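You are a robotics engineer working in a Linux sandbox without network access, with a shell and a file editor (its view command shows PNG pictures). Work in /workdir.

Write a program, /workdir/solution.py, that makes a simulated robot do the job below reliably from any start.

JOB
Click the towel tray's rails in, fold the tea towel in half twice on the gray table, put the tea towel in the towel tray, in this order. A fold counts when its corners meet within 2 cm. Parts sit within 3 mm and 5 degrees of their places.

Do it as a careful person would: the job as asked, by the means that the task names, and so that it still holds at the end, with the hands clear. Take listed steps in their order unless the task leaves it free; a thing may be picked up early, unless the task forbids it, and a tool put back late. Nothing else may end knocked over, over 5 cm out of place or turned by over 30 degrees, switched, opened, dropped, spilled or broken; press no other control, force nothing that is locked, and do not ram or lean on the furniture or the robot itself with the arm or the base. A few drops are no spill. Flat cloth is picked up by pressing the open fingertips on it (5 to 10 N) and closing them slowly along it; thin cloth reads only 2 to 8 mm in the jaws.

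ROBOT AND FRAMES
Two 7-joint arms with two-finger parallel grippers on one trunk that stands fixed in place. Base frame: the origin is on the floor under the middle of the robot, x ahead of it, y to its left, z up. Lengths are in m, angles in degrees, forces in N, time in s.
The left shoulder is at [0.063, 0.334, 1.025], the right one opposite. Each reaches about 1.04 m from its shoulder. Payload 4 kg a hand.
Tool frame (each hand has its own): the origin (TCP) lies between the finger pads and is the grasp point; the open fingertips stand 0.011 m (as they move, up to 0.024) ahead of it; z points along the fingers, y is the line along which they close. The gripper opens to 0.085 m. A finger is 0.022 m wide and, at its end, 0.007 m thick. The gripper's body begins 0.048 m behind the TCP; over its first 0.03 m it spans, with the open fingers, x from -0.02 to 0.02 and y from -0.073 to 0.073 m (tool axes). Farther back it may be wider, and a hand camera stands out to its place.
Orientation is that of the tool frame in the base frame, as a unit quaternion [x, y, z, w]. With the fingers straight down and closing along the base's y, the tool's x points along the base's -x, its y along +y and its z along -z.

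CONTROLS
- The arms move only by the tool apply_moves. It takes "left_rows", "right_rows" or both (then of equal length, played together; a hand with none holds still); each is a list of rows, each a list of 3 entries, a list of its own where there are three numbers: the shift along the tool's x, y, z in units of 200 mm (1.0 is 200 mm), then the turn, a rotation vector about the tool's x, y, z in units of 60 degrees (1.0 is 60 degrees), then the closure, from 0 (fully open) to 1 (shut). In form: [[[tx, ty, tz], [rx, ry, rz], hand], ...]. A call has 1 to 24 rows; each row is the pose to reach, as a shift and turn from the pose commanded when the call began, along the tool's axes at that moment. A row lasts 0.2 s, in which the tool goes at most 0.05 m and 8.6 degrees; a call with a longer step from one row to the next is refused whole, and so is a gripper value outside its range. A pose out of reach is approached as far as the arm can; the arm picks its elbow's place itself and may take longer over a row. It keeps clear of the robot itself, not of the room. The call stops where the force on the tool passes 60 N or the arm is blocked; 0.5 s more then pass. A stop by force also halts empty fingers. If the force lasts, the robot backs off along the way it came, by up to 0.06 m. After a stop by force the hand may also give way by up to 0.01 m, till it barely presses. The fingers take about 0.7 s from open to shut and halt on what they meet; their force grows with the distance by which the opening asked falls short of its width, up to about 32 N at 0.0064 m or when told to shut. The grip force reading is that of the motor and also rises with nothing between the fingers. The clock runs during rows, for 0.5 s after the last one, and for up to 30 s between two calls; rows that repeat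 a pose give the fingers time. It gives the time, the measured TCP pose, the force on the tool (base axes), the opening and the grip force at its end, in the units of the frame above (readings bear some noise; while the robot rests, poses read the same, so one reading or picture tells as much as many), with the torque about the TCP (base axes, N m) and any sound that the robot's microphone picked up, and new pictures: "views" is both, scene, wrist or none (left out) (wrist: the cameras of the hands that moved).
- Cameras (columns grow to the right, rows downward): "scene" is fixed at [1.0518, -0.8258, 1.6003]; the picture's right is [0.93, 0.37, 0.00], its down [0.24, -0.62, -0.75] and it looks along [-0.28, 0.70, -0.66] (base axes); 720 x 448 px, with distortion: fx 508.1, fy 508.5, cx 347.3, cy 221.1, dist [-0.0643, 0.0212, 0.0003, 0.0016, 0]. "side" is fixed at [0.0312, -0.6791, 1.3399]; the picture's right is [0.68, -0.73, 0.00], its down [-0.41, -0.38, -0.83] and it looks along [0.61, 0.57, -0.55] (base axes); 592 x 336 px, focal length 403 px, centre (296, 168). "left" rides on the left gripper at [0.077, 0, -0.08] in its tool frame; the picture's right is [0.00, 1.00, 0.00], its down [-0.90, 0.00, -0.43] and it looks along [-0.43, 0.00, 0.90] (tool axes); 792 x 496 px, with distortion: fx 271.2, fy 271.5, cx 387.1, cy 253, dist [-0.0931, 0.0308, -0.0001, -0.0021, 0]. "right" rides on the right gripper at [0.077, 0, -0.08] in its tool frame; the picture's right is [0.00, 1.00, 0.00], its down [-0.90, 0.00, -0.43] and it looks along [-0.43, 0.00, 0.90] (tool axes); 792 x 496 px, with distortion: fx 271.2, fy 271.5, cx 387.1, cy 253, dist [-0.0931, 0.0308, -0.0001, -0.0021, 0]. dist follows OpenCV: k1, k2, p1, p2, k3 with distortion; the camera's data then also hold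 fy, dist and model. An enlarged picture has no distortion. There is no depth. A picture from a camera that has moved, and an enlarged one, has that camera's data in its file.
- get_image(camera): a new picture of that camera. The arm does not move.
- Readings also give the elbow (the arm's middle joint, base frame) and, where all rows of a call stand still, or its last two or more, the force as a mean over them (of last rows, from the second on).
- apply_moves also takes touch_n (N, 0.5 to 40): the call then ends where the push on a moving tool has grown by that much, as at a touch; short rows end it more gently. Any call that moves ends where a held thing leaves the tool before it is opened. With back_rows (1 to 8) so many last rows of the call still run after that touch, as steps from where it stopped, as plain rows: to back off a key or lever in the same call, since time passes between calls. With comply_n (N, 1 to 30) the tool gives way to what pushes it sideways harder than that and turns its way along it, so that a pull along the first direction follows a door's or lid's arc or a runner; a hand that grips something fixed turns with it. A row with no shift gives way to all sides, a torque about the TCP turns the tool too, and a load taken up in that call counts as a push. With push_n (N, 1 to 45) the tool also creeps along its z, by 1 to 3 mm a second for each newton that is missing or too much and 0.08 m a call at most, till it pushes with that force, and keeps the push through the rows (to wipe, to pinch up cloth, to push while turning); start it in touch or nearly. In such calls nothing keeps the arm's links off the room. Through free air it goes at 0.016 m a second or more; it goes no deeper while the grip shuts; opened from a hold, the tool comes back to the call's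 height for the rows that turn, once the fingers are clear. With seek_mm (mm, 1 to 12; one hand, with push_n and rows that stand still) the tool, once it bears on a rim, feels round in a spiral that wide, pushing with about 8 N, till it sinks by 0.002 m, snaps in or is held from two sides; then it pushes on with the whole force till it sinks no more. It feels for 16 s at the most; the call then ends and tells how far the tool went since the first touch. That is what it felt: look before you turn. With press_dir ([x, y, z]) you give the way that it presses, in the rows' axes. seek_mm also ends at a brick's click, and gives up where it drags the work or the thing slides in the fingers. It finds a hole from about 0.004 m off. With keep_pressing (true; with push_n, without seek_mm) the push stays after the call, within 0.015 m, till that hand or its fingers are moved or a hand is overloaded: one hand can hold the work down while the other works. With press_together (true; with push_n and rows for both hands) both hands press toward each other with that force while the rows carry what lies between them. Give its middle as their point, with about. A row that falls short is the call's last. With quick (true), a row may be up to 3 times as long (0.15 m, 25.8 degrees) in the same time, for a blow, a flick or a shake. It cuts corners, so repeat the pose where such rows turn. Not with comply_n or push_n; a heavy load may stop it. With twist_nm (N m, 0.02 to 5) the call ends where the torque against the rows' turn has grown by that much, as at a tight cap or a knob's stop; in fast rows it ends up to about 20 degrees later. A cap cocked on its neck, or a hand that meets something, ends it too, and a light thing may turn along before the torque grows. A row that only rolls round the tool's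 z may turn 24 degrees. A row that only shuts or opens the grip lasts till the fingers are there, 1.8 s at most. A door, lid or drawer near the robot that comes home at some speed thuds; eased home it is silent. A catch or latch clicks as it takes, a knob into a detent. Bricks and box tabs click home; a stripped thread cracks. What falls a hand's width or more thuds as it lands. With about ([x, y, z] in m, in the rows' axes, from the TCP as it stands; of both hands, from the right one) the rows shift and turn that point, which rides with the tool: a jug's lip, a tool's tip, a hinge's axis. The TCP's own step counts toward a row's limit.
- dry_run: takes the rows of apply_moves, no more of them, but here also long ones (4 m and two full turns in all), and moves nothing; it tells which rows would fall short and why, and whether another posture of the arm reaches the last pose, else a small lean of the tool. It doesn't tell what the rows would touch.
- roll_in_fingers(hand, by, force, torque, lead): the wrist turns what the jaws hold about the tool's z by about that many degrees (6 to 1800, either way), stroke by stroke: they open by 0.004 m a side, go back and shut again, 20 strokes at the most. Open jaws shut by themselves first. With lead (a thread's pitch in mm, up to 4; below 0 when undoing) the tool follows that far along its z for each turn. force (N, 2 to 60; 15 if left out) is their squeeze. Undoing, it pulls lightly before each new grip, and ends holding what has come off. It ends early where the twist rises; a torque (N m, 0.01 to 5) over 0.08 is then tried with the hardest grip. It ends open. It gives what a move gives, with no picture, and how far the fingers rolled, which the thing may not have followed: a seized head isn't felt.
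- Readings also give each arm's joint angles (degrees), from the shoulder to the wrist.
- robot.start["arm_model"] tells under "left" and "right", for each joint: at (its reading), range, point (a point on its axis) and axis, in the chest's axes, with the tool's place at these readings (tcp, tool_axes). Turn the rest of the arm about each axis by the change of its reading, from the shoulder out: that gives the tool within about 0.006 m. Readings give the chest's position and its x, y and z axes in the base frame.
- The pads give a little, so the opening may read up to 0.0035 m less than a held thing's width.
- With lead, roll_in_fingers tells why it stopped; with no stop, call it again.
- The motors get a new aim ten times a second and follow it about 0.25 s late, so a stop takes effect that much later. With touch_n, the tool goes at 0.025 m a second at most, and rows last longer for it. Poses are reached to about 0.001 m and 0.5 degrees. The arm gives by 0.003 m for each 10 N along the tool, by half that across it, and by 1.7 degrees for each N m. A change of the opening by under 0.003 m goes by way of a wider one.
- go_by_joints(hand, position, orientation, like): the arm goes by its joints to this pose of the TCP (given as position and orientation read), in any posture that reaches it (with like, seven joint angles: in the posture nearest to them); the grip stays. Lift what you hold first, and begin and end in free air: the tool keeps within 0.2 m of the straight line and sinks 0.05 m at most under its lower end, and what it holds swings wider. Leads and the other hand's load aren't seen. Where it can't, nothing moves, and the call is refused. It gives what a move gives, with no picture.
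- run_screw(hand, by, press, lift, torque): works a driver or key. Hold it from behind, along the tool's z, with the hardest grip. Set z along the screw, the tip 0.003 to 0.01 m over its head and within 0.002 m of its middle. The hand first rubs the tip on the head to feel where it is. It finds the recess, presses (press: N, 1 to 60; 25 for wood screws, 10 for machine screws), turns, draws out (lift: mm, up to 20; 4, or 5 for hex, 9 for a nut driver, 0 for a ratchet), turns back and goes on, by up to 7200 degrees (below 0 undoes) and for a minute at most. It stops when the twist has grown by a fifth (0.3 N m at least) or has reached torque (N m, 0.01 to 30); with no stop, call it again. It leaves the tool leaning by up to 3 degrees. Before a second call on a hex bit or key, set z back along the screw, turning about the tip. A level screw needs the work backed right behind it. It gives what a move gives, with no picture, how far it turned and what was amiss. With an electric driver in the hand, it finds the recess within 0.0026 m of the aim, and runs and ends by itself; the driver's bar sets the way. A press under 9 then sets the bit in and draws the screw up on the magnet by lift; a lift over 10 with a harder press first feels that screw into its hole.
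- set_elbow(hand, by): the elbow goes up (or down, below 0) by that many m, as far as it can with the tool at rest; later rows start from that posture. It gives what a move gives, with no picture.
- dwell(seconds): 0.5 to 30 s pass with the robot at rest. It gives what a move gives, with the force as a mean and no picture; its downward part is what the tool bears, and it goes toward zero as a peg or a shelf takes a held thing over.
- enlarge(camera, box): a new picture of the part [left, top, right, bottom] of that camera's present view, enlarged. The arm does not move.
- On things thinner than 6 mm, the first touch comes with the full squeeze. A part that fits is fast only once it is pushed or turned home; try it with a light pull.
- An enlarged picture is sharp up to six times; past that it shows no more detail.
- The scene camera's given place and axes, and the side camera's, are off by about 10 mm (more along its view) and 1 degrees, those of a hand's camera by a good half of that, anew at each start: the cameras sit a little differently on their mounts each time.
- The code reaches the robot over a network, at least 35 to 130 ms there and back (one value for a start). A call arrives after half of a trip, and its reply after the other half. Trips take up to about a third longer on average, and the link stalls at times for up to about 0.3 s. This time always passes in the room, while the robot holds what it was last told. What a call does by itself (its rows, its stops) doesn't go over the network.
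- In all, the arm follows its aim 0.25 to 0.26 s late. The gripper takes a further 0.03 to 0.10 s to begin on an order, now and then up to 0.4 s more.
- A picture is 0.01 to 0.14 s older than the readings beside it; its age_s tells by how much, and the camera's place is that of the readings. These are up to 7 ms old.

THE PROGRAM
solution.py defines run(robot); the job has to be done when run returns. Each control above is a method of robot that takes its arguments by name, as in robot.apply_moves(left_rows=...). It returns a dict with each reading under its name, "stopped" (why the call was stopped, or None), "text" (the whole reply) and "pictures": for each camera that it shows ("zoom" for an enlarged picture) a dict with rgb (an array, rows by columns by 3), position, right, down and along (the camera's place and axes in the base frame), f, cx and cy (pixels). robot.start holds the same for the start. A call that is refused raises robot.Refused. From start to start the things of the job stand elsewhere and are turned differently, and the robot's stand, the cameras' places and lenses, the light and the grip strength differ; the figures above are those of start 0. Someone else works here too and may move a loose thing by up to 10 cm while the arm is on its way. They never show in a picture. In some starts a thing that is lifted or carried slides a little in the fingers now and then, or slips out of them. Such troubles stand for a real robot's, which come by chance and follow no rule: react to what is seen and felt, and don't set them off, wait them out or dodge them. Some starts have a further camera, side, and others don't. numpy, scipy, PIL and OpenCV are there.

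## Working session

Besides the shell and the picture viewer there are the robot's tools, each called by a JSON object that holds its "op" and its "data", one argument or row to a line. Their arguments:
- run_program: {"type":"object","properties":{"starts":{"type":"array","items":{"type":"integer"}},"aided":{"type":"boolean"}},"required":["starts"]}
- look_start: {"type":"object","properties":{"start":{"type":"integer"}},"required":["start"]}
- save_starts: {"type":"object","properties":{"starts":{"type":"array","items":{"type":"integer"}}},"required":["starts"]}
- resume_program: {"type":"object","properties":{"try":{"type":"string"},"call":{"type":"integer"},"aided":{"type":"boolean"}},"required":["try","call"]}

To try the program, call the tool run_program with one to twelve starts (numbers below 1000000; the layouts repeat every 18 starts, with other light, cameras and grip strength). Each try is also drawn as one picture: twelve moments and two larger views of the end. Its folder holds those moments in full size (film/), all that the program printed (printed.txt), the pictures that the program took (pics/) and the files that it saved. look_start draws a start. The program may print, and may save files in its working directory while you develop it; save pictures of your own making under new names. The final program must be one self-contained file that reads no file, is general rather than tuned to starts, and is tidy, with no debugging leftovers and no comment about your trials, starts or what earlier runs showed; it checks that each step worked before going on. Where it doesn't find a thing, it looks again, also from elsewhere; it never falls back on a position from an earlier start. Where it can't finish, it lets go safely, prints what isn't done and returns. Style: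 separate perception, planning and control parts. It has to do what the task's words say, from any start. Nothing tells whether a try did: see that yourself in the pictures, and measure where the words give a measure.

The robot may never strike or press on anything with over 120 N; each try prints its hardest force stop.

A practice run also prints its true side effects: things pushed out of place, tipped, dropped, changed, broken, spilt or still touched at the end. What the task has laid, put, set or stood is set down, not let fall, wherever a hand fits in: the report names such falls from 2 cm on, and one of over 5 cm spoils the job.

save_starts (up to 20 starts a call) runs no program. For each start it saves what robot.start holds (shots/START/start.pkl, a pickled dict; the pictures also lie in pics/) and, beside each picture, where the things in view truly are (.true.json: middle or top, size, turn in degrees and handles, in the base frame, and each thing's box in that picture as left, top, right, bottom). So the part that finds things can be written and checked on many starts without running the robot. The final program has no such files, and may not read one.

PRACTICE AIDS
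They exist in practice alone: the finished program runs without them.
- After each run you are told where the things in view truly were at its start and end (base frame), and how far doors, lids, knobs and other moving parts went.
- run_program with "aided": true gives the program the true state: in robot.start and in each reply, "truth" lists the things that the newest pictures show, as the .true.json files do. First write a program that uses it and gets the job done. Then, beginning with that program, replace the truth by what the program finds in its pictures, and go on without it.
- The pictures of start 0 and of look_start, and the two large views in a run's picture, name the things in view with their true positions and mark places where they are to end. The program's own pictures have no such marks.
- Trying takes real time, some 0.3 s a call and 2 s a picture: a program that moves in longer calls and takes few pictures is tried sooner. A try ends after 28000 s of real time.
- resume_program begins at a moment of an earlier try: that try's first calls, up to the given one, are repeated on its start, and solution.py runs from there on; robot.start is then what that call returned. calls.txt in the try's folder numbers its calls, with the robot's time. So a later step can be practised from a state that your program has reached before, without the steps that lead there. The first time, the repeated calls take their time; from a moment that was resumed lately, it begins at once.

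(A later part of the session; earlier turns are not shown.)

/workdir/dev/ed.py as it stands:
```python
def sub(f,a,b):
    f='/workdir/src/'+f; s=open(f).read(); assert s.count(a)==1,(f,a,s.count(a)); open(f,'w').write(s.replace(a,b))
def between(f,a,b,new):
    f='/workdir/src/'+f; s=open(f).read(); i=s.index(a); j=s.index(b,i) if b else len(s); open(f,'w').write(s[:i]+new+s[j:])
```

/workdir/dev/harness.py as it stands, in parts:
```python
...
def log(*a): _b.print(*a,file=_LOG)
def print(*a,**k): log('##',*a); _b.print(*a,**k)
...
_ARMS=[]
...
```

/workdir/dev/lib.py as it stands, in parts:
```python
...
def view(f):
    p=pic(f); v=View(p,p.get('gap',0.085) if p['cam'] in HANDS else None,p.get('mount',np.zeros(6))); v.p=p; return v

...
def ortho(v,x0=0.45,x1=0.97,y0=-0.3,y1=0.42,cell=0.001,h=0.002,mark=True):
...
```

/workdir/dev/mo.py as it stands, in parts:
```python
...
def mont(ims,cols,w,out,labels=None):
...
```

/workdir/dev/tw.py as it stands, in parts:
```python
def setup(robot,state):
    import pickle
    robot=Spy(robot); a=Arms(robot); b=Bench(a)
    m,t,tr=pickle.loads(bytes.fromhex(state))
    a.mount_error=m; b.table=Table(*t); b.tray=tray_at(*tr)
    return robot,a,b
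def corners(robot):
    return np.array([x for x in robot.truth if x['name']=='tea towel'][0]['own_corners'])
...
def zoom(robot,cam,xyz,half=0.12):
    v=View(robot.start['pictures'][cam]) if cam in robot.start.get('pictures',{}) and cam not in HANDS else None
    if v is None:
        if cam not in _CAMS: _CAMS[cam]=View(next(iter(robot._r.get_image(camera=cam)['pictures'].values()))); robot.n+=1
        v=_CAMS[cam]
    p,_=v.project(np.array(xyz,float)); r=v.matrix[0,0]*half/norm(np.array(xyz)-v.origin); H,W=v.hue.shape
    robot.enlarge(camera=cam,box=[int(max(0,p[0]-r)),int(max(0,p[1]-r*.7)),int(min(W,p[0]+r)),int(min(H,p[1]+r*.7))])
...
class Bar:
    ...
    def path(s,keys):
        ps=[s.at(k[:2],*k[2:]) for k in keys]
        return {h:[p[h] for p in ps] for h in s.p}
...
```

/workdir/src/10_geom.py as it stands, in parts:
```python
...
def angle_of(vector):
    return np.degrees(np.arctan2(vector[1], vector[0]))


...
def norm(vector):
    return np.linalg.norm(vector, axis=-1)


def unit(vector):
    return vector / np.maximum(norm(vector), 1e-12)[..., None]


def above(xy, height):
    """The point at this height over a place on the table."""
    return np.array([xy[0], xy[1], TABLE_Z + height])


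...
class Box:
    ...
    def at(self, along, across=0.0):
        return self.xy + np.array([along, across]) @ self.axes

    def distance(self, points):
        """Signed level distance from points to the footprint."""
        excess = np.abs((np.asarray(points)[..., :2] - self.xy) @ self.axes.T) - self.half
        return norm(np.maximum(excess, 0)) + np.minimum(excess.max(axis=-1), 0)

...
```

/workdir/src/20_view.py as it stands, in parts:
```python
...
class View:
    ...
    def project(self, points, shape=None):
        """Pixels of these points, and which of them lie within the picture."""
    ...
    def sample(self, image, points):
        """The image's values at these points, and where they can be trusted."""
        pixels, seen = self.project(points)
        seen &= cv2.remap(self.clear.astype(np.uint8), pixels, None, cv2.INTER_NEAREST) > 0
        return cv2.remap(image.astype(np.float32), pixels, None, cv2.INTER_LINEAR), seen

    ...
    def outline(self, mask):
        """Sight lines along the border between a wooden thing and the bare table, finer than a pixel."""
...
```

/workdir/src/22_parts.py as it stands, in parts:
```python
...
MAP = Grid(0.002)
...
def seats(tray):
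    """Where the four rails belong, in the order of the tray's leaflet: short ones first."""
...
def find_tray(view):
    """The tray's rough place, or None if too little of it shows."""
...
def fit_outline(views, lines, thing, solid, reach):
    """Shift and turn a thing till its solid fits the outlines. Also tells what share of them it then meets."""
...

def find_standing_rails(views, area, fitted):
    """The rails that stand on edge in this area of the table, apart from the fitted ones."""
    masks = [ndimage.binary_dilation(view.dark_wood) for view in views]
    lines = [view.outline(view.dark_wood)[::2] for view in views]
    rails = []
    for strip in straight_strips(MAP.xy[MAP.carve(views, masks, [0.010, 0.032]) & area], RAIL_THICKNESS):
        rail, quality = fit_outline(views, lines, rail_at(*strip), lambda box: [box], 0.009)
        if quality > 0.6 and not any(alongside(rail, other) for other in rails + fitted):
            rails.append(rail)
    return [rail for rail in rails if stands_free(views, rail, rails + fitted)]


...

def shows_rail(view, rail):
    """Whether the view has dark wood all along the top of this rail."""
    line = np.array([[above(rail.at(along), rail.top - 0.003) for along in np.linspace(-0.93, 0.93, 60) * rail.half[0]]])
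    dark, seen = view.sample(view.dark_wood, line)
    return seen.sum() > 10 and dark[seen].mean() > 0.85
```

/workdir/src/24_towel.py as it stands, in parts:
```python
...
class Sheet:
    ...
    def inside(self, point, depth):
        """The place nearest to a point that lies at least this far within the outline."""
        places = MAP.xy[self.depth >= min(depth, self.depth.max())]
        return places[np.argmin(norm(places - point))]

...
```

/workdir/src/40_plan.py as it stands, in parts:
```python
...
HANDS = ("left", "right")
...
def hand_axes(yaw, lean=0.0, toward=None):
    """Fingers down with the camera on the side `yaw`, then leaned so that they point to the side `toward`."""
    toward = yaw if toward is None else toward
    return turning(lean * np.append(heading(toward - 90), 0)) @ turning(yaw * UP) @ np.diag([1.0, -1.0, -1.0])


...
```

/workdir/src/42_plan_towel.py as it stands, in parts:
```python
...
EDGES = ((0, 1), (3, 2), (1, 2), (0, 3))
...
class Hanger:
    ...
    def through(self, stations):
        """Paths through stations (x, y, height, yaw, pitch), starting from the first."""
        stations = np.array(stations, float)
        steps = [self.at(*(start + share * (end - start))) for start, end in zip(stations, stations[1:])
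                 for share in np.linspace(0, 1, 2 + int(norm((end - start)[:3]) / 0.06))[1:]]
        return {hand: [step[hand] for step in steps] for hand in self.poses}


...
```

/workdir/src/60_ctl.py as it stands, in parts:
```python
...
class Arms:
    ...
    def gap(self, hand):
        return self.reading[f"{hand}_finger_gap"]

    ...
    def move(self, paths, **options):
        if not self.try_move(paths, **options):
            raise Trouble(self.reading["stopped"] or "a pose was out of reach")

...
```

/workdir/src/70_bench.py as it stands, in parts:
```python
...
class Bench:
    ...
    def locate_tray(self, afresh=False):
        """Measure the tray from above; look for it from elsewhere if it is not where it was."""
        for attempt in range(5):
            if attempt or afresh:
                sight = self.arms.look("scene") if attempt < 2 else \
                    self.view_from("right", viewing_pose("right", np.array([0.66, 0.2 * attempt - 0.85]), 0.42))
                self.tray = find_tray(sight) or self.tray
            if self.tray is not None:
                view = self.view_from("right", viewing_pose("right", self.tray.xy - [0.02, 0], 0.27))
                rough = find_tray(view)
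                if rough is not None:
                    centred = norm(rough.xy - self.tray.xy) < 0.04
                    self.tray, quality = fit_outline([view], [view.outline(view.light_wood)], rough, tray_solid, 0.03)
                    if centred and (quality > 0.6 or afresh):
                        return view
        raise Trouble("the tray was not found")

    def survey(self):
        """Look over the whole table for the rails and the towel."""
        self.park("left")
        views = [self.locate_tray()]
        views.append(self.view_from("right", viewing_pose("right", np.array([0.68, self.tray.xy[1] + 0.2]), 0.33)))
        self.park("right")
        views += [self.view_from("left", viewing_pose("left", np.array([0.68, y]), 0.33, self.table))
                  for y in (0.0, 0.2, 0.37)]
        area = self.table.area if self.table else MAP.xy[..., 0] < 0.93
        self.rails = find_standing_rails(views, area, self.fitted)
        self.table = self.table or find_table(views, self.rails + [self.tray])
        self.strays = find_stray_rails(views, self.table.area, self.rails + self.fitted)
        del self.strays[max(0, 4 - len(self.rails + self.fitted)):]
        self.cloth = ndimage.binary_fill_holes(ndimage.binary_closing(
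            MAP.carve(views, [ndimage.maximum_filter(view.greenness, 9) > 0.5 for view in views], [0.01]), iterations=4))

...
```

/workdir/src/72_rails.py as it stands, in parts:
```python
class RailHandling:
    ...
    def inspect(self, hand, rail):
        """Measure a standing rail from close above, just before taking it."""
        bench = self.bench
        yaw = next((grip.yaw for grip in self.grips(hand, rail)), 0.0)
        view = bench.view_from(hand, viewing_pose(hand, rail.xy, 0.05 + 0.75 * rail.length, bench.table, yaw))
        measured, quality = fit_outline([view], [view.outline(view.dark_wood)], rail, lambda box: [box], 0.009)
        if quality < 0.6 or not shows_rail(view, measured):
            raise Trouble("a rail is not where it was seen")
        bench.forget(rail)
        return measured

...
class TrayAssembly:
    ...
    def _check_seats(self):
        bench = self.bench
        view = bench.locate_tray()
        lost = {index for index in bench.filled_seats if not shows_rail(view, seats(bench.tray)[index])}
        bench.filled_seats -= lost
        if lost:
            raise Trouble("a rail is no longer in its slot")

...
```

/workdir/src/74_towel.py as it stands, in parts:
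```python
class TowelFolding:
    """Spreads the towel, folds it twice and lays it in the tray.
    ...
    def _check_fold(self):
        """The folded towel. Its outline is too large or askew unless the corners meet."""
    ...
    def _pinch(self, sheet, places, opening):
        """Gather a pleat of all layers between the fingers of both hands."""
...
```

```bash
cd /workdir && cat > tws <<'E'
#!/usr/bin/env python
import sys,re,ast,numpy as np
for r in sys.argv[1:]:
    L=open(f'/workdir/runs/{r}/log.txt').read().split('\n'); c=None; out=[]; n=0; pulls=[]; last=''
    for l in L:
        m=re.search(r'towel (\[\[.*\]\]) open (\S+)',l)
        if m: c=np.array(ast.literal_eval(m[1])); op=m[2]
        if 'get_image' in l: k=l.split()[0]
        if l.startswith('pull'): pulls.append(re.sub(r'[^0-9]','',l[4:])+('s' if 'sweep' in l else '')+('!' if 'False' in l else ''))
        if l.startswith('match'): out.append('m%.2f'%float(l.split()[-1]))
        if l.startswith('## Towel'): out.append('\n  '+l)
        if l.startswith('sheet'):
            f=int(l.split()[1]); sp=re.search(r'\]\] (\[.*)',l)[1]
            if c is None: t=''
            elif f==0: t='open '+op
            elif f==1: D=np.linalg.norm(c[:,None]-c,axis=2)+np.eye(4); t='gap %d'%(1000*D.min(1).max())
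            else: t='gap %d '%(1000*np.linalg.norm(c[:,None]-c,axis=2).max())+str(np.round((c-c[1])[:,:2]*1000).astype(int).tolist()).replace(' ','')
            s=f'\n  p{k} f{f} {sp} {t}'
            if f==0: last=s
            else:
                if last: out.append('\n  '+' '.join(pulls)+last); last=''; pulls=[]
                out.append(s)
    print(r,*out,' '.join(pulls),last)
E
chmod +x tws; ./tws 038_start{2,7,8,15}; for s in 1 4; do ./lg 038_start$s "SURVEY\|##\|^stray\|push_n" 230 | sed 's/Table(front=//; s/np.float64//g'; done
```

```text
038_start2 m0.92 m0.94 
  01 12 32 01 32 03s 32 01 32 12s 32 01
  p378 f0 [0.479 0.476 0.342 0.34  0.588 0.585] rag 0.006 open 0.99 
  p391 f1 [0.486 0.476 0.172 0.174 0.511 0.512] rag 0.008 gap 5 m0.89 m0.92 
  p404 f2 [0.172 0.173 0.24  0.246 0.287 0.309] rag 0.011 gap 35 [[-19,-11],[0,0],[10,9],[7,12]] 
  p414 f2 [0.173 0.176 0.243 0.25  0.288 0.315] rag 0.013 gap 35 [[-19,-11],[0,0],[10,9],[7,12]] 
  p429 f2 [0.162 0.176 0.238 0.241 0.288 0.298] rag 0.007 gap 27 [[-17,-16],[0,0],[5,1],[2,4]]  
038_start7 m0.92 m0.90 
  01 32 02 12 32 13 32 12s 32 01
  p311 f0 [0.478 0.472 0.342 0.339 0.591 0.578] rag 0.008 open 1.0 
  p323 f1 [0.485 0.475 0.17  0.175 0.509 0.511] rag 0.009 gap 8 m0.93 m0.93 
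  p336 f2 [0.166 0.178 0.238 0.237 0.285 0.3  ] rag 0.022 gap 60 [[-19,-10],[0,0],[21,36],[-11,1]] 
  p346 f2 [0.164 0.189 0.234 0.231 0.276 0.307] rag 0.026 gap 58 [[-17,-10],[0,0],[21,35],[-11,0]] 
  p361 f2 [0.156 0.172 0.224 0.234 0.267 0.295] rag 0.027 gap 41 [[-10,-2],[0,0],[25,20],[-13,4]]  
038_start8 m0.95 m0.92 
  32 01 12 32 01s 12 03 01 12s 01 32
  p342 f0 [0.474 0.48  0.335 0.336 0.582 0.585] rag 0.006 open 0.99 
  p354 f1 [0.48  0.478 0.168 0.171 0.507 0.509] rag 0.006 gap 5 m0.83 m0.91 
  p367 f2 [0.159 0.177 0.236 0.243 0.279 0.305] rag 0.019 gap 48 [[-23,-10],[0,0],[16,16],[13,23]] 
  p377 f2 [0.161 0.178 0.238 0.244 0.279 0.309] rag 0.019 gap 49 [[-22,-11],[0,0],[17,16],[14,23]] 
  p392 f2 [0.167 0.168 0.232 0.2   0.245 0.298] rag 0.023 gap 34 [[-12,2],[0,0],[14,7],[15,24]]  
038_start15 m0.94 m0.95 
  01 32
  p486 f0 [0.475 0.482 0.334 0.336 0.587 0.582] rag 0.007 open 0.99 
  p498 f1 [0.479 0.476 0.167 0.171 0.508 0.505] rag 0.006 gap 6 m0.89 m0.89 
  p511 f2 [0.166 0.183 0.245 0.243 0.291 0.308] rag 0.008 gap 21 [[-16,-14],[0,0],[-1,0],[-10,-5]] 
  p521 f2 [0.167 0.181 0.247 0.246 0.292 0.311] rag 0.010 gap 21 [[-16,-14],[0,0],[0,0],[-10,-5]] 
  p535 f2 [0.163 0.164 0.236 0.205 0.258 0.289] rag 0.016 gap 11 [[-9,5],[0,0],[-2,-4],[-6,6]]  
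SURVEY (0.496),left=(0.45799999999999996)) tray [ 0.711  -0.4504] -0.1 set() stand (0.679,0.360,11,0.28) (0.746,0.425,1,0.28) (0.768,-0.222,23,0.2) (0.716,0.175,-14,0.2) stray
59 t=118/96 {'push_n': 16,'seek_mm': 4} R [0.5602,-0.4496,0.7877] F[0.8,0.7,0.3] g0.012 ['the right tool went since the first touch: [-0.0001,0.0001,-0.0008]','heard: snap','stopped in row 6 (right hand): it sank and bears again,o
76 t=148/117 {'push_n': 14} R [0.4502,-0.4504,0.7868] F[-0.5,-0.6,14.5] g0.0121 
## Rails: stopped in row 8 (left hand): the held thing left the tool; the commanded pose is now the measured one; looking again.
SURVEY (0.496),left=(0.45799999999999996)) tray [ 0.6017 -0.4507] -0.0 {0} stand (0.679,0.360,11,0.28) (0.746,0.426,1,0.28) stray (0.720,0.184,-10,0.2)
stray [0.6209 0.1994 0.7472] [0.8186 0.1691 0.7469] 0.20001851918493738 0.0010225219840452934 0.03300000000000003 181
SURVEY (0.496),left=(0.45799999999999996)) tray [ 0.6017 -0.4507] -0.0 {0} stand (0.679,0.360,11,0.28) (0.746,0.426,1,0.28) (0.592,0.001,90,0.2) stray
179 t=335/266 {'push_n': 16,'seek_mm': 4} R [0.7482,-0.4504,0.7881] F[-0.6,-0.5,1.3] g0.0122 ['the right tool went since the first touch: [-0.0057,0.0,-0.0063]','stopped in row 6 (right hand): it sank and bears again,or is held fr
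## Rails: a rail went in without a click,and is being turned over; looking again.
SURVEY (0.496),left=(0.45799999999999996)) tray [ 0.5991 -0.4512] 0.0 {0} stand (0.746,0.426,1,0.28) (0.679,0.360,11,0.28) stray (0.571,-0.002,-90,0.2)
stray [0.5679 0.098  0.748 ] [ 0.5692 -0.102   0.7477] 0.2000008147874855 0.001828372367297276 0.03500000000000003 179
SURVEY (0.496),left=(0.45799999999999996)) tray [ 0.5989 -0.4511] 0.0 {0} stand (0.679,0.360,11,0.28) (0.746,0.425,1,0.28) (0.592,-0.004,90,0.2) stray
281 t=531/447 {'push_n': 16,'seek_mm': 4} R [0.745,-0.453,0.7876] F[-0.5,-0.9,1.2] g0.0118 ['the right tool went since the first touch: [-0.0045,-0.002,-0.006]','heard: snap','stopped in row 6 (right hand): it sank and bears again
## Rails: stopped in row 13 (left hand): the held thing left the tool; the commanded pose is now the measured one; looking again.
SURVEY (0.496),left=(0.45799999999999996)) tray [ 0.5966 -0.4525] -0.0 {0,1} stand (0.650,0.246,38,0.28) (0.746,0.426,1,0.28) stray
361 t=676/562 {'push_n': 16,'seek_mm': 4} R [0.5975,-0.5781,0.7866] F[-0.2,1.1,0.2] g0.0118 ['the right tool went since the first touch: [-0.0005,0.0001,-0.0026]','heard: snap','stopped in row 6 (right hand): it sank and bears aga
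## Rails: a rail is no longer in its slot; looking again.
SURVEY (0.496),left=(0.45799999999999996)) tray [ 0.597  -0.4534] 0.1 {0,2} stand (0.745,0.426,1,0.28) stray (0.748,-0.448,-88,0.2)
stray [ 0.7473 -0.3519  0.7727] [ 0.7477 -0.5561  0.7734] 0.20417948908364278 0.01605272073903187 0.016500000000000015 144
## Rails: stopped in row 8 (right hand): the held thing left the tool; the commanded pose is now the measured one; looking again.
SURVEY (0.496),left=(0.45799999999999996)) tray [ 0.636  -0.3959] 43.6 {0,2} stand (0.746,0.426,1,0.28) stray (0.751,-0.231,-38,0.2)
stray [ 0.6725 -0.1691  0.7484] [ 0.8289 -0.2937  0.7475] 0.20000212439204862 0.001954661701614185 0.03400000000000003 160
SURVEY (0.496),left=(0.45799999999999996)) tray [ 0.636 -0.396] 43.6 {0,2} stand (0.746,0.426,1,0.28) stray (0.584,-0.004,-84,0.2)
stray [0.5714 0.0951 0.7476] [ 0.5918 -0.1038  0.7478] 0.20000391007326296 0.0016820419329580723 0.03400000000000003 175
SURVEY (0.496),left=(0.45799999999999996)) tray [ 0.6359 -0.3959] 43.6 {0,2} stand (0.745,0.426,1,0.28) (0.591,-0.003,90,0.2) stray
547 t=1006/834 {'push_n': 16,'seek_mm': 4} R [0.7369,-0.2929,0.7862] F[0.0,0.0,0.2] g0.0119 ['the right tool went since the first touch: [-0.0083,-0.0008,-0.0066]','stopped in row 6 (right hand): it sank and bears again,or is held
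## Rails: a rail went in without a click,and is being turned over; looking again.
SURVEY (0.496),left=(0.45799999999999996)) tray [ 0.63   -0.3983] 44.3 {0,2} stand (0.746,0.426,1,0.28) stray (0.572,0.003,90,0.2)
stray [ 0.5688 -0.1011  0.7471] [0.5672 0.099  0.7462] 0.20002984491921327 0.0006732565488532013 0.03400000000000003 181
SURVEY (0.496),left=(0.45799999999999996)) tray [ 0.6303 -0.3983] 44.2 {0,2} stand (0.746,0.425,1,0.28) (0.593,0.001,90,0.2) stray
647 t=1194/1007 {'push_n': 16,'seek_mm': 4} R [0.7347,-0.2947,0.7867] F[-0.4,0.9,0.8] g0.0121 ['the right tool went since the first touch: [-0.0038,-0.0021,-0.006]','heard: snap','stopped in row 6 (right hand): it sank and bears a
## Rails: stopped in row 7 (right hand): the held thing left the tool; the commanded pose is now the measured one; looking again.
## Not done: the rails are not all clicked in,and the towel is neither folded nor in the tray (only 3 of the 4 rails are in).
SURVEY (0.496),left=(0.5680000000000001)) tray [ 0.7098 -0.3505] -0.1 set() stand (0.662,0.439,26,0.28) (0.662,0.304,-0,0.28) (0.650,0.547,-9,0.2) (0.636,-0.139,33,0.2) stray
59 t=115/102 {'push_n': 16,'seek_mm': 4} R [0.5603,-0.3498,0.7874] F[-0.4,-0.5,-0.1] g0.0118 ['the right tool went since the first touch: [0.0015,0.0004,-0.0057]','heard: snap','stopped in row 6 (right hand): it sank and bears aga
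76 t=145/123 {'push_n': 14} R [0.46,-0.3492,0.7866] F[-0.8,0.4,13.6] g0.0119 
## Rails: stopped in row 15 (right hand): the held thing left the tool; the commanded pose is now the measured one; looking again.
SURVEY (0.496),left=(0.5680000000000001)) tray [ 0.6092 -0.3498] -0.2 {0} stand (0.663,0.439,26,0.28) (0.662,0.304,-0,0.28) stray (0.629,-0.022,90,0.2)
stray [ 0.6276 -0.122   0.747 ] [0.6272 0.078  0.748 ] 0.20001339160928935 0.0014615978416002758 0.03500000000000003 133
SURVEY (0.496),left=(0.5680000000000001)) tray [ 0.6094 -0.3499] -0.1 {0} stand (0.662,0.439,26,0.28) (0.662,0.304,-0,0.28) (0.590,-0.062,-75,0.2) stray
205 t=378/313 {'push_n': 16,'seek_mm': 4} R [0.7559,-0.3492,0.7863] F[0.0,-1.5,0.7] g0.0117 ['the right tool went since the first touch: [-0.0045,0.0002,-0.0061]','stopped in row 6 (right hand): it sank and bears again,or is held 
## Rails: a rail went in without a click,and is being turned over; looking again.
SURVEY (0.496),left=(0.5680000000000001)) tray [ 0.6059 -0.3495] -0.1 {0} stand (0.662,0.439,26,0.28) (0.662,0.304,-0,0.28) stray (0.575,-0.034,-84,0.28)
stray [0.5428 0.0314 0.7471] [ 0.5959 -0.1644  0.7483] 0.20289199920713852 0.0016932141750877257 0.03500000000000003 151
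SURVEY (0.496),left=(0.5680000000000001)) tray [ 0.6058 -0.3494] -0.1 {0} stand (0.662,0.439,26,0.28) (0.662,0.304,-0,0.28) (0.575,-0.038,-90,0.2) stray
307 t=562/477 {'push_n': 16,'seek_mm': 4} R [0.7582,-0.3498,0.7868] F[0.2,-0.8,0.9] g0.012 ['the right tool went since the first touch: [0.0,-0.0005,-0.0058]','heard: snap','stopped in row 6 (right hand): it sank and bears again,o
## Rails: a rail is no longer in its slot; looking again.
SURVEY (0.496),left=(0.5680000000000001)) tray [ 0.6083 -0.3491] -0.0 {0} stand (0.662,0.439,26,0.28) (0.662,0.304,-0,0.28) (0.760,-0.358,-90,0.2) stray
## Rails: a rail is not where it was seen; looking again.
SURVEY (0.496),left=(0.5680000000000001)) tray [ 0.6085 -0.3493] -0.1 {0} stand (0.662,0.439,26,0.28) (0.662,0.304,-0,0.28) (0.760,-0.358,-90,0.2) stray
## Rails: a rail is not where it was seen; looking again.
SURVEY (0.496),left=(0.5680000000000001)) tray [ 0.6084 -0.3491] -0.0 {0} stand (0.662,0.439,26,0.28) (0.662,0.304,-0,0.28) (0.760,-0.359,-90,0.2) stray
## Rails: a rail is not where it was seen; looking again.
SURVEY (0.496),left=(0.5680000000000001)) tray [ 0.6083 -0.3491] -0.0 {0} stand (0.662,0.439,26,0.28) (0.662,0.304,-0,0.28) (0.760,-0.359,-90,0.2) stray
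## Rails: a rail is not where it was seen; looking again.
SURVEY (0.496),left=(0.5680000000000001)) tray [ 0.6083 -0.3492] -0.0 {0} stand (0.662,0.439,26,0.28) (0.662,0.304,-0,0.28) (0.760,-0.358,-90,0.2) stray
## Rails: a rail is not where it was seen; looking again.
SURVEY (0.496),left=(0.5680000000000001)) tray [ 0.6084 -0.3492] -0.0 {0} stand (0.662,0.439,26,0.28) (0.662,0.304,-0,0.28) (0.760,-0.358,-90,0.2) stray
## Rails: a rail is not where it was seen; looking again.
SURVEY (0.496),left=(0.5680000000000001)) tray [ 0.6082 -0.3492] -0.0 {0} stand (0.662,0.305,-0,0.28) (0.662,0.439,26,0.28) (0.760,-0.359,-90,0.2) stray
## Rails: a rail is not where it was seen; looking again.
## Not done: the rails are not all clicked in,and the towel is neither folded nor in the tray (only 1 of the 4 rails are in).
```

```bash
cd /workdir && for s in 1 4; do grep -B1 "no longer" runs/038_start$s/log.txt | head -1 | cut -c1-30; done; python3 - <<'E'
import sys,re; sys.path.insert(0,'dev')
from lib import *
ims=[]
for s in (1,4):
    L=open(f'runs/038_start{s}/log.txt').read().split('\n'); i=[i for i,l in enumerate(L) if 'no longer' in l][0]; n=int(L[i-1].split()[0])
    v=view(f'runs/038_start{s}/p{n:03d}_right.pkl'); im=v.p['rgb'][:,:,::-1].copy(); ims.append(im[20:220,230:560].copy()); im[v.dark_wood]=(255,0,255)
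    tray,q=fit_outline([v],[v.outline(v.light_wood)],find_tray(v),tray_solid,0.03); r=seats(tray)[1]; print(tray.xy,tray.yaw,q,[x for x in v.p['truth'] if 'tray' in x['name']][0])
    px,_=v.project(np.array([above(r.at(a),r.top-0.003) for a in np.linspace(-.093,.093,12)]))
    for p in px: im[int(round(p[1])),int(round(p[0]))]=(0,255,0)
    ims.append(im[20:220,230:560])
mo.mont(ims,2,700,'v/m.png')
E
```

```text
366 get_image right 
312 get_image right 
[ 0.597 -0.453] 0.0874239805872155 1.0 {'name': 'towel tray', 'top': [0.596, -0.453, 0.749], 'size': [0.228, 0.28], 'yaw': -90.0}
[ 0.608 -0.349] -0.04904695477320049 1.0 {'name': 'towel tray', 'top': [0.608, -0.349, 0.749], 'size': [0.228, 0.28], 'yaw': -90.0}
```

View /workdir/v/m.png

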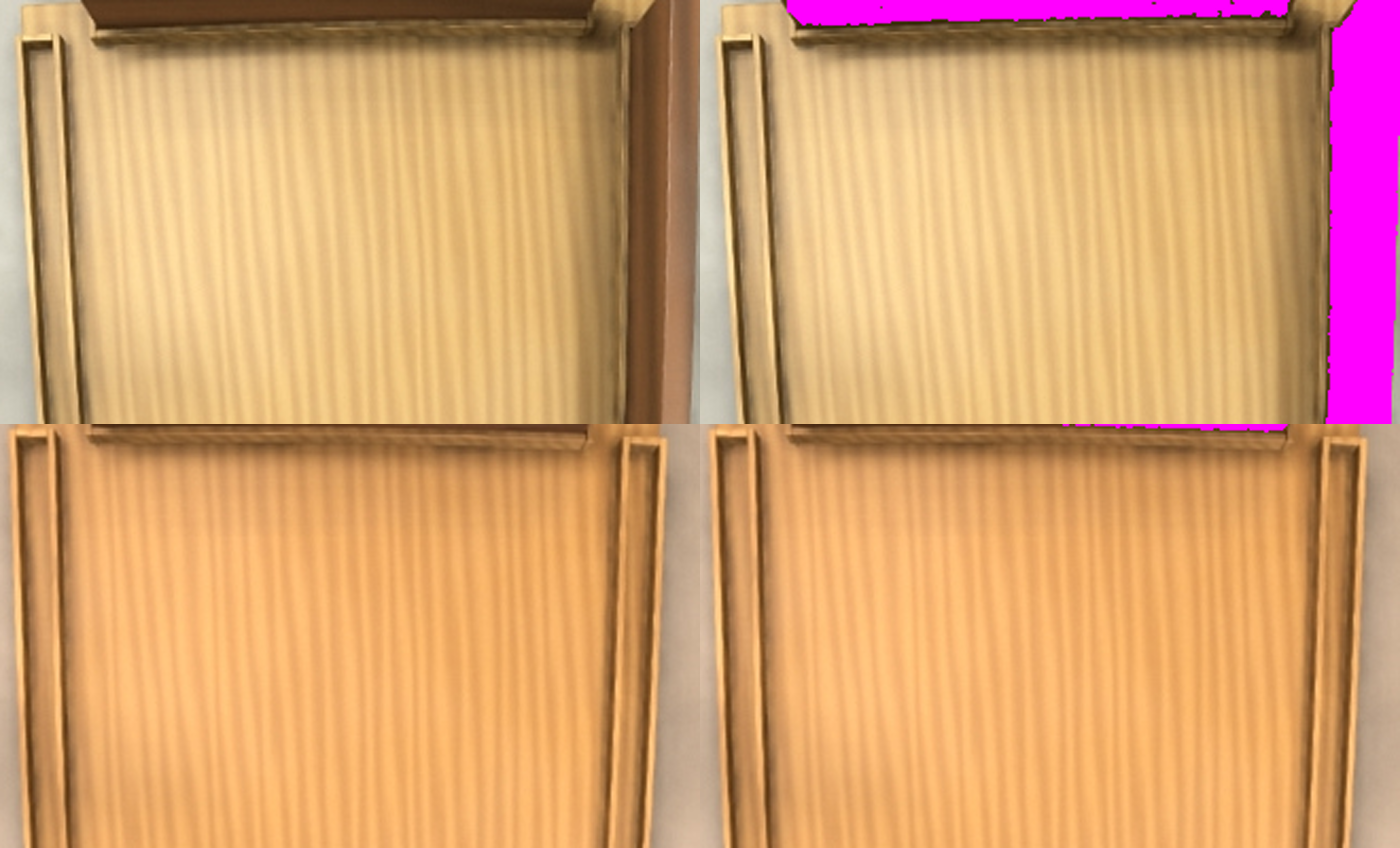

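```bash
cd /workdir && PYTHONPATH=dev python3 - <<'E'
from ed import *
between('22_parts.py','def shows_rail',None,'''def wood_along(view, rail):
    """The share of this rail's top, as far as the view shows it, that is dark wood."""
    line = np.array([[above(rail.at(along), rail.top - 0.005) for along in np.linspace(-0.93, 0.93, 60) * rail.half[0]]])
    dark, seen = view.sample(view.dark_wood, line)
    return dark[seen].mean() if seen.sum() > 10 else 1.0


''')
sub('22_parts.py','''def find_standing_rails(views, area, fitted):
    """The rails that stand on edge in this area of the table, apart from the fitted ones."""''','''def find_standing_rails(views, area, fitted):
    """The loose rails that stand on edge in this area of the table."""''')
sub('72_rails.py','or not shows_rail(view, measured):','or wood_along(view, measured) < 0.85:')
sub('72_rails.py','if not shows_rail(view, seats(bench.tray)[index])}','if wood_along(view, seats(bench.tray)[index]) < 0.3}')
sub('70_bench.py','self.tray.xy - [0.02, 0], 0.27))','self.tray.xy - [0.01, 0], 0.28))')
sub('70_bench.py','find_standing_rails(views, area, self.fitted)','find_standing_rails(views, area & (self.tray.distance(MAP.xy) > 0), self.fitted)')
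E
python3 - <<'E'
import sys,re; sys.path.insert(0,'dev')
from lib import *
ims=[];names=[]
for s,ps in ((2,(404,429)),(7,(336,361)),(8,(367,392)),(15,(511,535))):
    v=view(glob.glob(f'runs/038_start{s}/p{ps[0]}_*')[0]); ims.append(ortho(v,0.5,0.84,-0.03,0.27,0.0007)); names.append(f'{s} fold2')
for s,ps in ((2,(404,429)),(7,(336,361)),(8,(367,392)),(15,(511,535))):
    y=-0.4 if s==15 else -0.45
    v=view(glob.glob(f'runs/038_start{s}/p{ps[1]}_*')[0]); ims.append(ortho(v,0.54,0.88,y-0.15,y+0.15,0.0007,h=0.011)); names.append(f'{s} tray')
mo.mont(ims,4,430,'v/m.png',names)
E
./lg 038_start8 . 230 | sed -n '/^354 /,/^368 /p'
```

```text
354 get_image left towel [[0.55,0.319,0.743],[0.546,-0.153,0.741],[0.549,-0.158,0.741],[0.553,0.318,0.741]] open 0.5 top 0.756 
sheet 1 [[0.549,0.322],[0.543,-0.158],[0.711,-0.159],[0.72,0.319]] [0.48  0.478 0.168 0.171 0.507 0.509] rag 0.006
355 t=705/726  L [0.6953,0.0797,0.8192] F[1.4,-0.8,-0.4] g0.0598 | R [0.548,0.0839,0.8173] F[0.4,-0.1,1.4] g0.06 
356 t=706/728  L [0.6967,0.0801,0.7631] F[0.7,0.7,0.7] g0.0598 | R [0.5466,0.0816,0.7646] F[-0.1,0.4,0.5] g0.06 
357 get_image left 
match 1226 0.833605220228385
358 get_image right towel [[0.55,0.319,0.743],[0.546,-0.153,0.741],[0.549,-0.158,0.741],[0.553,0.318,0.741]] open 0.49 top 0.756 
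match 5939 0.9137902003704327
359 t=717/766 {'push_n': 6} L [0.6973,0.0797,0.766] F[-1.9,1.4,6.3] g0.0043 | R [0.5478,0.083,0.7678] F[-0.4,-0.3,4.7] g0.0078 
360 t=722/785  L [0.7835,0.1685,1.0008] F[0.5,-0.2,0.1] g0.0043 | R [0.7036,0.0491,1.0024] F[0.5,0.3,-1.2] g0.0036 
361 t=725/792  L [0.8187,0.1932,0.996] F[0.5,-0.6,-0.2] g0.0043 | R [0.8163,0.046,0.9975] F[-0.3,0.4,0.8] g0.0036 
362 t=730/813  L [0.5767,0.1907,0.7896] F[0.3,-0.2,-0.2] g0.0043 | R [0.5752,0.0449,0.7896] F[0.4,0.0,-0.1] g0.0036 
363 t=731/817  L [0.5577,0.19,0.7694] F[-0.7,0.1,2.7] g0.0044 | R [0.5574,0.0446,0.7746] F[-0.8,-0.6,5.7] g0.0039 
364 t=734/826  L [0.5575,0.1911,0.7682] F[0.0,0.3,-0.4] g0.0277 | R [0.5571,0.0442,0.7747] F[-0.1,-0.6,0.5] g0.028 
365 t=736/828  L [0.5577,0.1918,0.8173] F[0.0,0.0,-0.9] g0.0277 | R [0.5545,0.044,0.8212] F[-0.3,0.1,-0.9] g0.028 
366 t=740/830  L [0.6125,0.1192,0.9822] F[-0.1,0.0,-0.1] g0.0849 | R [0.5794,-0.4234,1.0358] F[-0.2,-0.1,0.3] g0.0851 
367 get_image left towel [[0.741,0.037,0.741],[0.764,0.047,0.741],[0.78,0.063,0.744],[0.777,0.07,0.741]] open 0.26 top 0.768 
sheet 2 [[0.53,0.2],[0.526,0.041],[0.762,0.046],[0.772,0.223]] [0.159 0.177 0.236 0.243 0.279 0.305] rag 0.019
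368 t=742/833  L [0.5778,0.3307,1.0369] F[0.2,-0.6,0.7] g0.0849 
```

View /workdir/v/m.png

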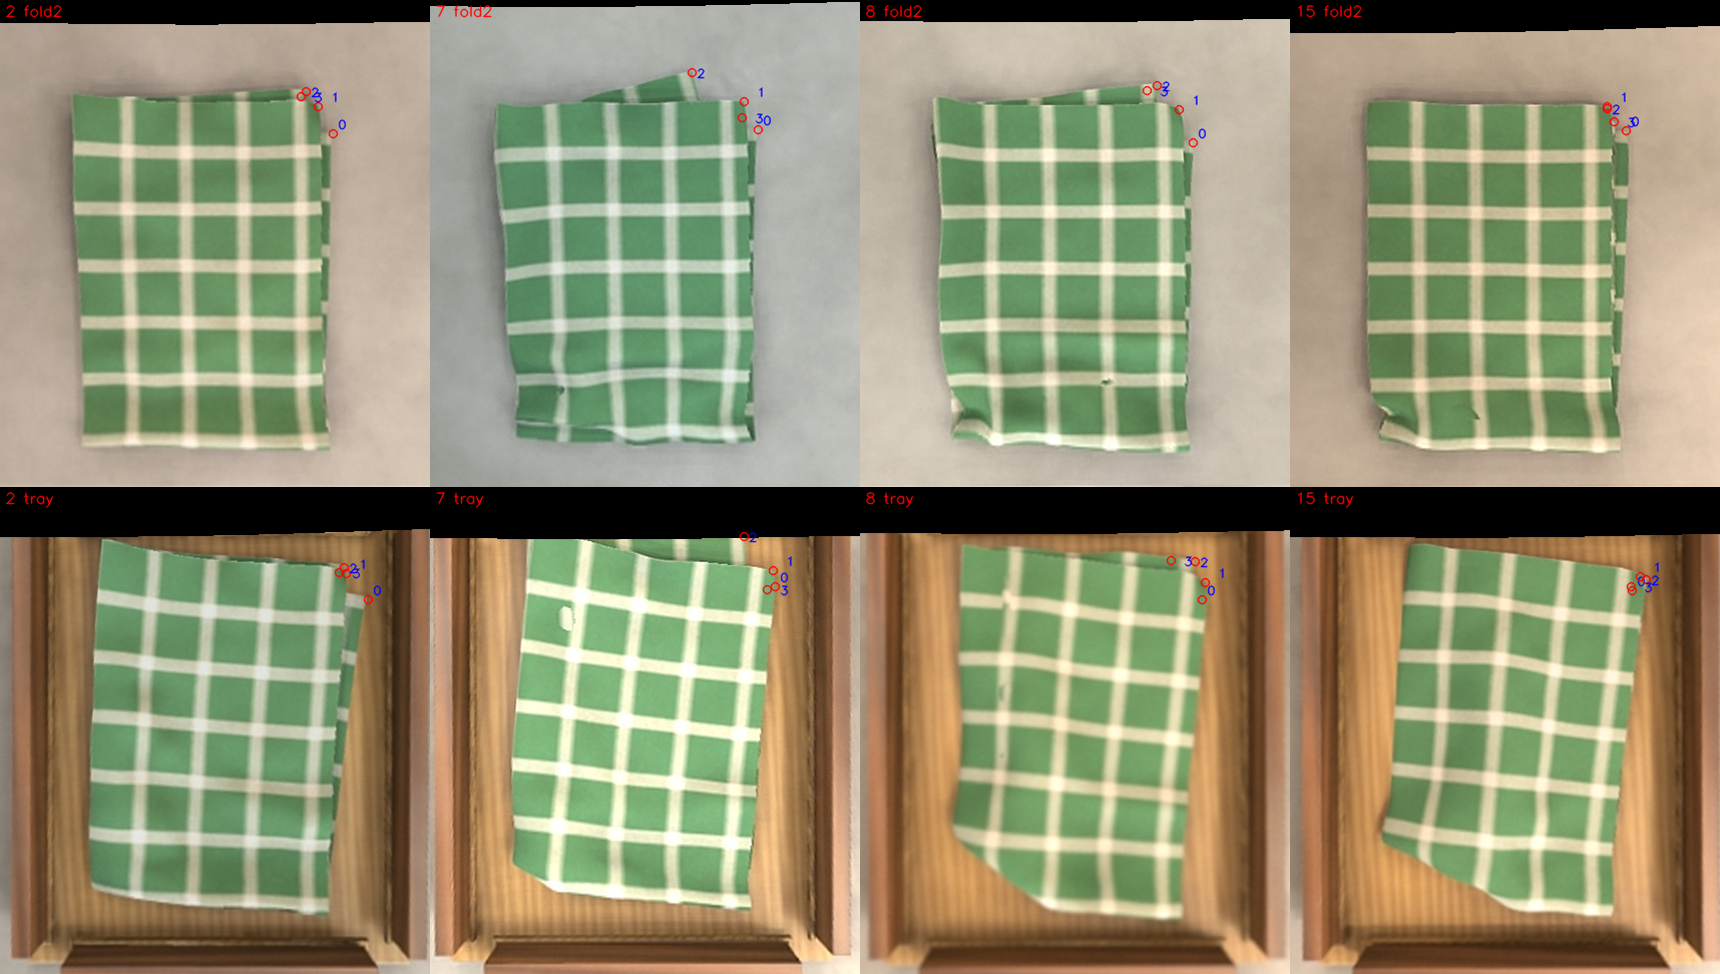

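```bash
cd /workdir && for r in 032_start6 038_start2 038_start7 038_start8 038_start15; do echo $r; grep -A4 "{'push_n': 6}" runs/$r/log.txt | tail -5 | sed 's/ J\[[^]]*\]//g' | awk '{printf "%s ", $1; for(i=1;i<=NF;i++) if($i ~ /^g0/) printf "%s ", $i; printf "| "}'; echo; grep "{'push_n': 6}" runs/$r/log.txt | tail -1 | cut -c1-260; grep "^sheet 1" runs/$r/log.txt; done; sed -n 50,125p dev/tw.py | grep -n "^def "
```

```text
032_start6
44 g0.0038 g0.0087 | 45 g0.0038 g0.0082 | 46 g0.0038 g0.0082 | 47 g0.0038 g0.0076 | 48 g0.0039 g0.008 | 
44 t=673/296 {'push_n': 6} L [0.6943,0.0809,0.766] F[-1.2,-0.2,6.6] g0.0038 J[22,67,5,42,-5,70,-19] | R [0.549,0.0797,0.7683] F[-0.5,0.2,7.1] g0.0087 J[71,56,30,94,18,13,-74] 
038_start2
396 g0.0035 g0.0063 | 397 g0.0035 g0.0034 | 398 g0.0035 g0.0034 | 399 g0.0035 g0.0034 | 400 g0.0037 g0.0034 | 
396 t=790/808 {'push_n': 6} L [0.696,0.0796,0.766] F[-1.9,-0.5,5.6] g0.0035 J[23,67,6,42,-5,69,-18] | R [0.5465,0.081,0.7679] F[0.5,-0.2,6.4] g0.0063 J[72,56,31,93,16,15,-73] 
sheet 1 [[0.546, 0.324], [0.543, -0.162], [0.715, -0.158], [0.72, 0.319]] [0.486 0.476 0.172 0.174 0.511 0.512] rag 0.008
038_start7
328 g0.0061 g0.0032 | 329 g0.0061 g0.0029 | 330 g0.0056 g0.0029 | 331 g0.0056 g0.0029 | 332 g0.0061 g0.0029 | 
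328 t=665/789 {'push_n': 6} L [0.6929,0.0807,0.7663] F[-2.0,1.3,7.6] g0.0061 J[26,67,15,44,-15,70,-15] | R [0.5485,0.0815,0.7682] F[-0.2,1.0,7.3] g0.0032 J[70,55,28,94,27,13,-82] ['hardest press of base, trunk or arm so far: 60 N']
sheet 1 [[0.543, 0.323], [0.545, -0.161], [0.715, -0.156], [0.718, 0.319]] [0.485 0.475 0.17  0.175 0.509 0.511] rag 0.009
038_start8
359 g0.0043 g0.0078 | 360 g0.0043 g0.0036 | 361 g0.0043 g0.0036 | 362 g0.0043 g0.0036 | 363 g0.0044 g0.0039 | 
359 t=717/766 {'push_n': 6} L [0.6973,0.0797,0.766] F[-1.9,1.4,6.3] g0.0043 J[24,68,11,42,-11,70,-15] | R [0.5478,0.083,0.7678] F[-0.4,-0.3,4.7] g0.0078 J[71,56,30,92,18,16,-75] 
sheet 1 [[0.549, 0.322], [0.543, -0.158], [0.711, -0.159], [0.72, 0.319]] [0.48  0.478 0.168 0.171 0.507 0.509] rag 0.006
038_start15
503 g0.0034 g0.004 | 504 g0.0034 g0.004 | 505 g0.0034 g0.004 | 506 g0.0034 g0.004 | 507 g0.0034 g0.0043 | 
503 t=950/935 {'push_n': 6} L [0.6924,0.08,0.7666] F[-1.7,1.1,6.2] g0.0034 J[23,66,6,44,-7,69,-17] | R [0.5483,0.0823,0.7683] F[2.4,-0.4,6.9] g0.004 J[78,59,42,93,-19,15,-43] 
sheet 1 [[0.542, 0.321], [0.545, -0.158], [0.712, -0.158], [0.714, 0.318]] [0.479 0.476 0.167 0.171 0.508 0.505] rag 0.006
2:def pinch(b,spec,n=6,rows=8):
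10:def arc(p,q,ax0,ax1,peak,end=0.008,n=12):
17:def pinch(b,spec,n=6,rows=8):
25:def tent(p,q,y0,y1,l0,l1,end=0.006,n=12,bulge=0.15,slack=0.0):
32:def release(a,outs,op=0.03,wipe=0.04):
35:def lay_(P,axs,L,u,run=0.05,end=0.006,n=10):
42:def push(a,tracks,n):
44:def pinch2(b,P,ax,op,n=6,rows=8):
60:def dense(keys,n=4):
62:def edge_axes(h,roll,lam):
65:def edge_pose(h,p,roll,lam):
67:def bar_path(keys,half,lam):
69:def pinch1(t,h,xy,ax,op=0.045):
```

```bash
cd /workdir && for s in 2 7 8 15; do grep "{'push_n': 6}" runs/038_start$s/log.txt | head -1 | grep -o "g0[.0-9]*" | xargs; grep -A4 "'touch_n': 5" runs/038_start$s/log.txt | tail -4 | grep -o "g0[.0-9]*" | xargs; done; for s in 1 2 4 7 8 15; do grep -m1 -B2 "hardest press" runs/038_start$s/log.txt | cut -c1-330; done
cat >> dev/tw.py <<'E'
def shape(robot,tag,cam='scene',at=None,half=0.2):
    if at is None: robot.get_image(camera=cam)
    else: zoom(robot,cam,at,half)
    c=corners(robot); _b.print(tag,'max',int(1000*max(norm(p-q) for p in c for q in c)),'0-1',np.round((c[0]-c[1])*1000).astype(int),'2-1',np.round((c[2]-c[1])*1000).astype(int),'3-0',np.round((c[3]-c[0])*1000).astype(int),'gaps',[_ARMS[0].gap(h) for h in HANDS])
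E
./mkt 038_start7 <<'E'
def run(robot):
    robot,arms,bench=setup(robot,STATE); t=TowelFolding(bench); t.folds=1
    sheet=t._check_fold()
    near, far = (sheet.inside(sheet.corners[list(pair)].mean(axis=0), 0.002) for pair in EDGES[:2])
    line = unit(far - near)
    shape(robot,'before',at=above(sheet.middle,0.02),half=0.25)
    hanger = t._pinch(sheet, {"left": (far - 0.014 * line, hand_axes(angle_of(line))),"right": (near + 0.005 * line, hand_axes(angle_of(line), 36))}, 0.06)
    shape(robot,'pinched',at=above(near,0.02),half=0.1)
    last=0.002
    for h in (0.03,0.08,0.16,0.25):
        arms.move(hanger.through([(*hanger.middle[:2], last, hanger.yaw, 0),(*hanger.middle[:2], h, hanger.yaw, 0)]),step=0.02); last=h
        shape(robot,f'lift{h}',at=above(sheet.middle,h/2),half=0.22)
        try: zoom(robot,'side',above(sheet.middle,h/2),0.22)
        except robot.Refused: pass
E
```

```text
g0.0027 g0.0029
g0.0032 g0.0032 g0.0032 g0.0032
g0.0029 g0.0021
g0.0049 g0.0037 g0.0037 g0.0037
g0.0023 g0.0025
g0.0047 g0.0032 g0.0032 g0.0032
g0.004 g0.0044
g0.0043 g0.0034 g0.0034 g0.0034
247 t=452/395  L [0.6421,0.1308,0.8292] F[0.8,0.9,-0.7] g0.0 J[8,41,-6,98,-27,16,51] | R [0.6666,-0.0038,0.8269] F[-0.9,0.7,-0.3] g0.0 J[54,53,36,79,-22,31,-21] 
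248 t=454/398  L [0.6423,0.1308,0.7736] F[-0.1,0.0,-0.3] g0.0 J[5,48,-11,99,-26,9,54] | R [0.667,-0.004,0.7703] F[-0.2,0.2,-0.1] g0.0 J[53,58,33,80,-24,25,-21] 
249 t=459/412 {'push_n': 5.5} L [0.5521,0.2334,0.7679] F[0.1,-0.7,-0.4] g0.0 J[-19,46,-28,119,-17,-3,62] | R [0.5563,-0.1779,0.7679] F[0.5,-1.0,1.4] g0.0 J[35,42,15,119,-19,-6,-8] ['the left upper arm leant on something, up to 62 N', 'hardest press of base, trunk or arm so far: 60 N', 'stopped in row 24 (left hand): the arm was 
```

{"op": "resume_program", "data": {
  "try": "038_start7",
  "call": 323,
  "aided": true
}}

```text
start 7: the program ran to its end; ended at 681 s after 23 calls; force stops 0; side effects: tea towel is still touched; picture: runs/039_start7/film.png
truly, at the start (base frame, m): long rail middle [0.692, 0.395, 0.757], turned -78.0 degrees; long rail middle [0.662, 0.258, 0.757], turned -89.0 degrees; short rail middle [0.65, 0.322, 0.757], turned -174.0 degrees; short rail middle [0.76, -0.23, 0.757], turned 174.0 degrees; tea towel middle [0.745, 0.052, 0.76], its own corners [[0.643, 0.146, 0.741], [0.667, -0.015, 0.741], [0.865, -0.029, 0.741], [0.807, 0.194, 0.741]], 25% lying open; gray table top [0.845, -0.075, 0.74], turned -90.0 degrees; towel tray top [0.71, -0.45, 0.749], turned -90.0 degrees; door lever middle [0.339, 0.522, 1.021], turned to -0.0 degrees (shut 0.0, open 40.0); towel tray middle [0.71, -0.45, 0.747], turned -90.0 degrees
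truly, at the end (base frame, m): long rail middle [0.709, -0.323, 0.766], turned -90.0 degrees; long rail middle [0.709, -0.573, 0.766], turned -90.0 degrees; short rail middle [0.859, -0.447, 0.766], turned -90.0 degrees; short rail middle [0.559, -0.448, 0.766], turned 90.0 degrees; tea towel middle [0.632, 0.08, 0.888], its own corners [[0.548, 0.083, 0.775], [0.556, 0.069, 0.776], [0.591, 0.073, 0.751], [0.557, 0.081, 0.777]], 5% lying open; gray table top [0.845, -0.075, 0.74], turned -90.0 degrees; towel tray top [0.709, -0.448, 0.749], turned -90.0 degrees; towel tray leaflet middle [1.03, 0.039, 0.873], turned -83.0 degrees
truly, parts that move: door lever turns from 0 (shut) to 40 (open) degrees: -0 at the start, -0 to -0 on the way, -0 at the end
before max 482 0-1 [  1 476   2] 2-1 [ 5 -6  0] 3-0 [ 3 -8 -2] gaps [0.0853, 0.0852]
pinched max 429 0-1 [  1 423   1] 2-1 [ 5 -6 -1] 3-0 [ 4 -8 -2] gaps [0.009, 0.008]
lift0.03 max 419 0-1 [ -8 412   1] 2-1 [ 4 -7 -1] 3-0 [ 5 -6 -2] gaps [0.0084, 0.0036]
lift0.08 max 358 0-1 [-10 352   1] 2-1 [ 5 -6 -1] 3-0 [ 5 -6 -2] gaps [0.0084, 0.0036]
lift0.16 max 201 0-1 [ -8 195   2] 2-1 [ 4 -6  0] 3-0 [ 6 -6 -2] gaps [0.0084, 0.0036]
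lift0.25 max 56 0-1 [-10  21   0] 2-1 [ 34  -5 -23] 3-0 [11 -2  2] gaps [0.0084, 0.0036]
```

```bash
cd /workdir && ls runs/039_start7 | grep pkl | xargs; ./show 039_start7 4 480 10 12 14 16 17 19 20 22 23; ./lg 038_start7 . 400 | grep "^249 "
```

```text
p002_left.pkl p004_scene.pkl p007_left.pkl p008_right.pkl p010_scene.pkl p012_scene.pkl p014_side.pkl p016_scene.pkl p017_side.pkl p019_scene.pkl p020_side.pkl p022_scene.pkl p023_side.pkl
249 t=459/412 {'push_n': 5.5} L [0.5521,0.2334,0.7679] F[0.1,-0.7,-0.4] g0.0 | R [0.5563,-0.1779,0.7679] F[0.5,-1.0,1.4] g0.0 ['the left upper arm leant on something,up to 62 N','hardest press of base,trunk or arm so far: 60 N','stopped in row 24 (left hand): the arm was blocked (upper arm on something outside); the commanded pose is now the measured one']
```

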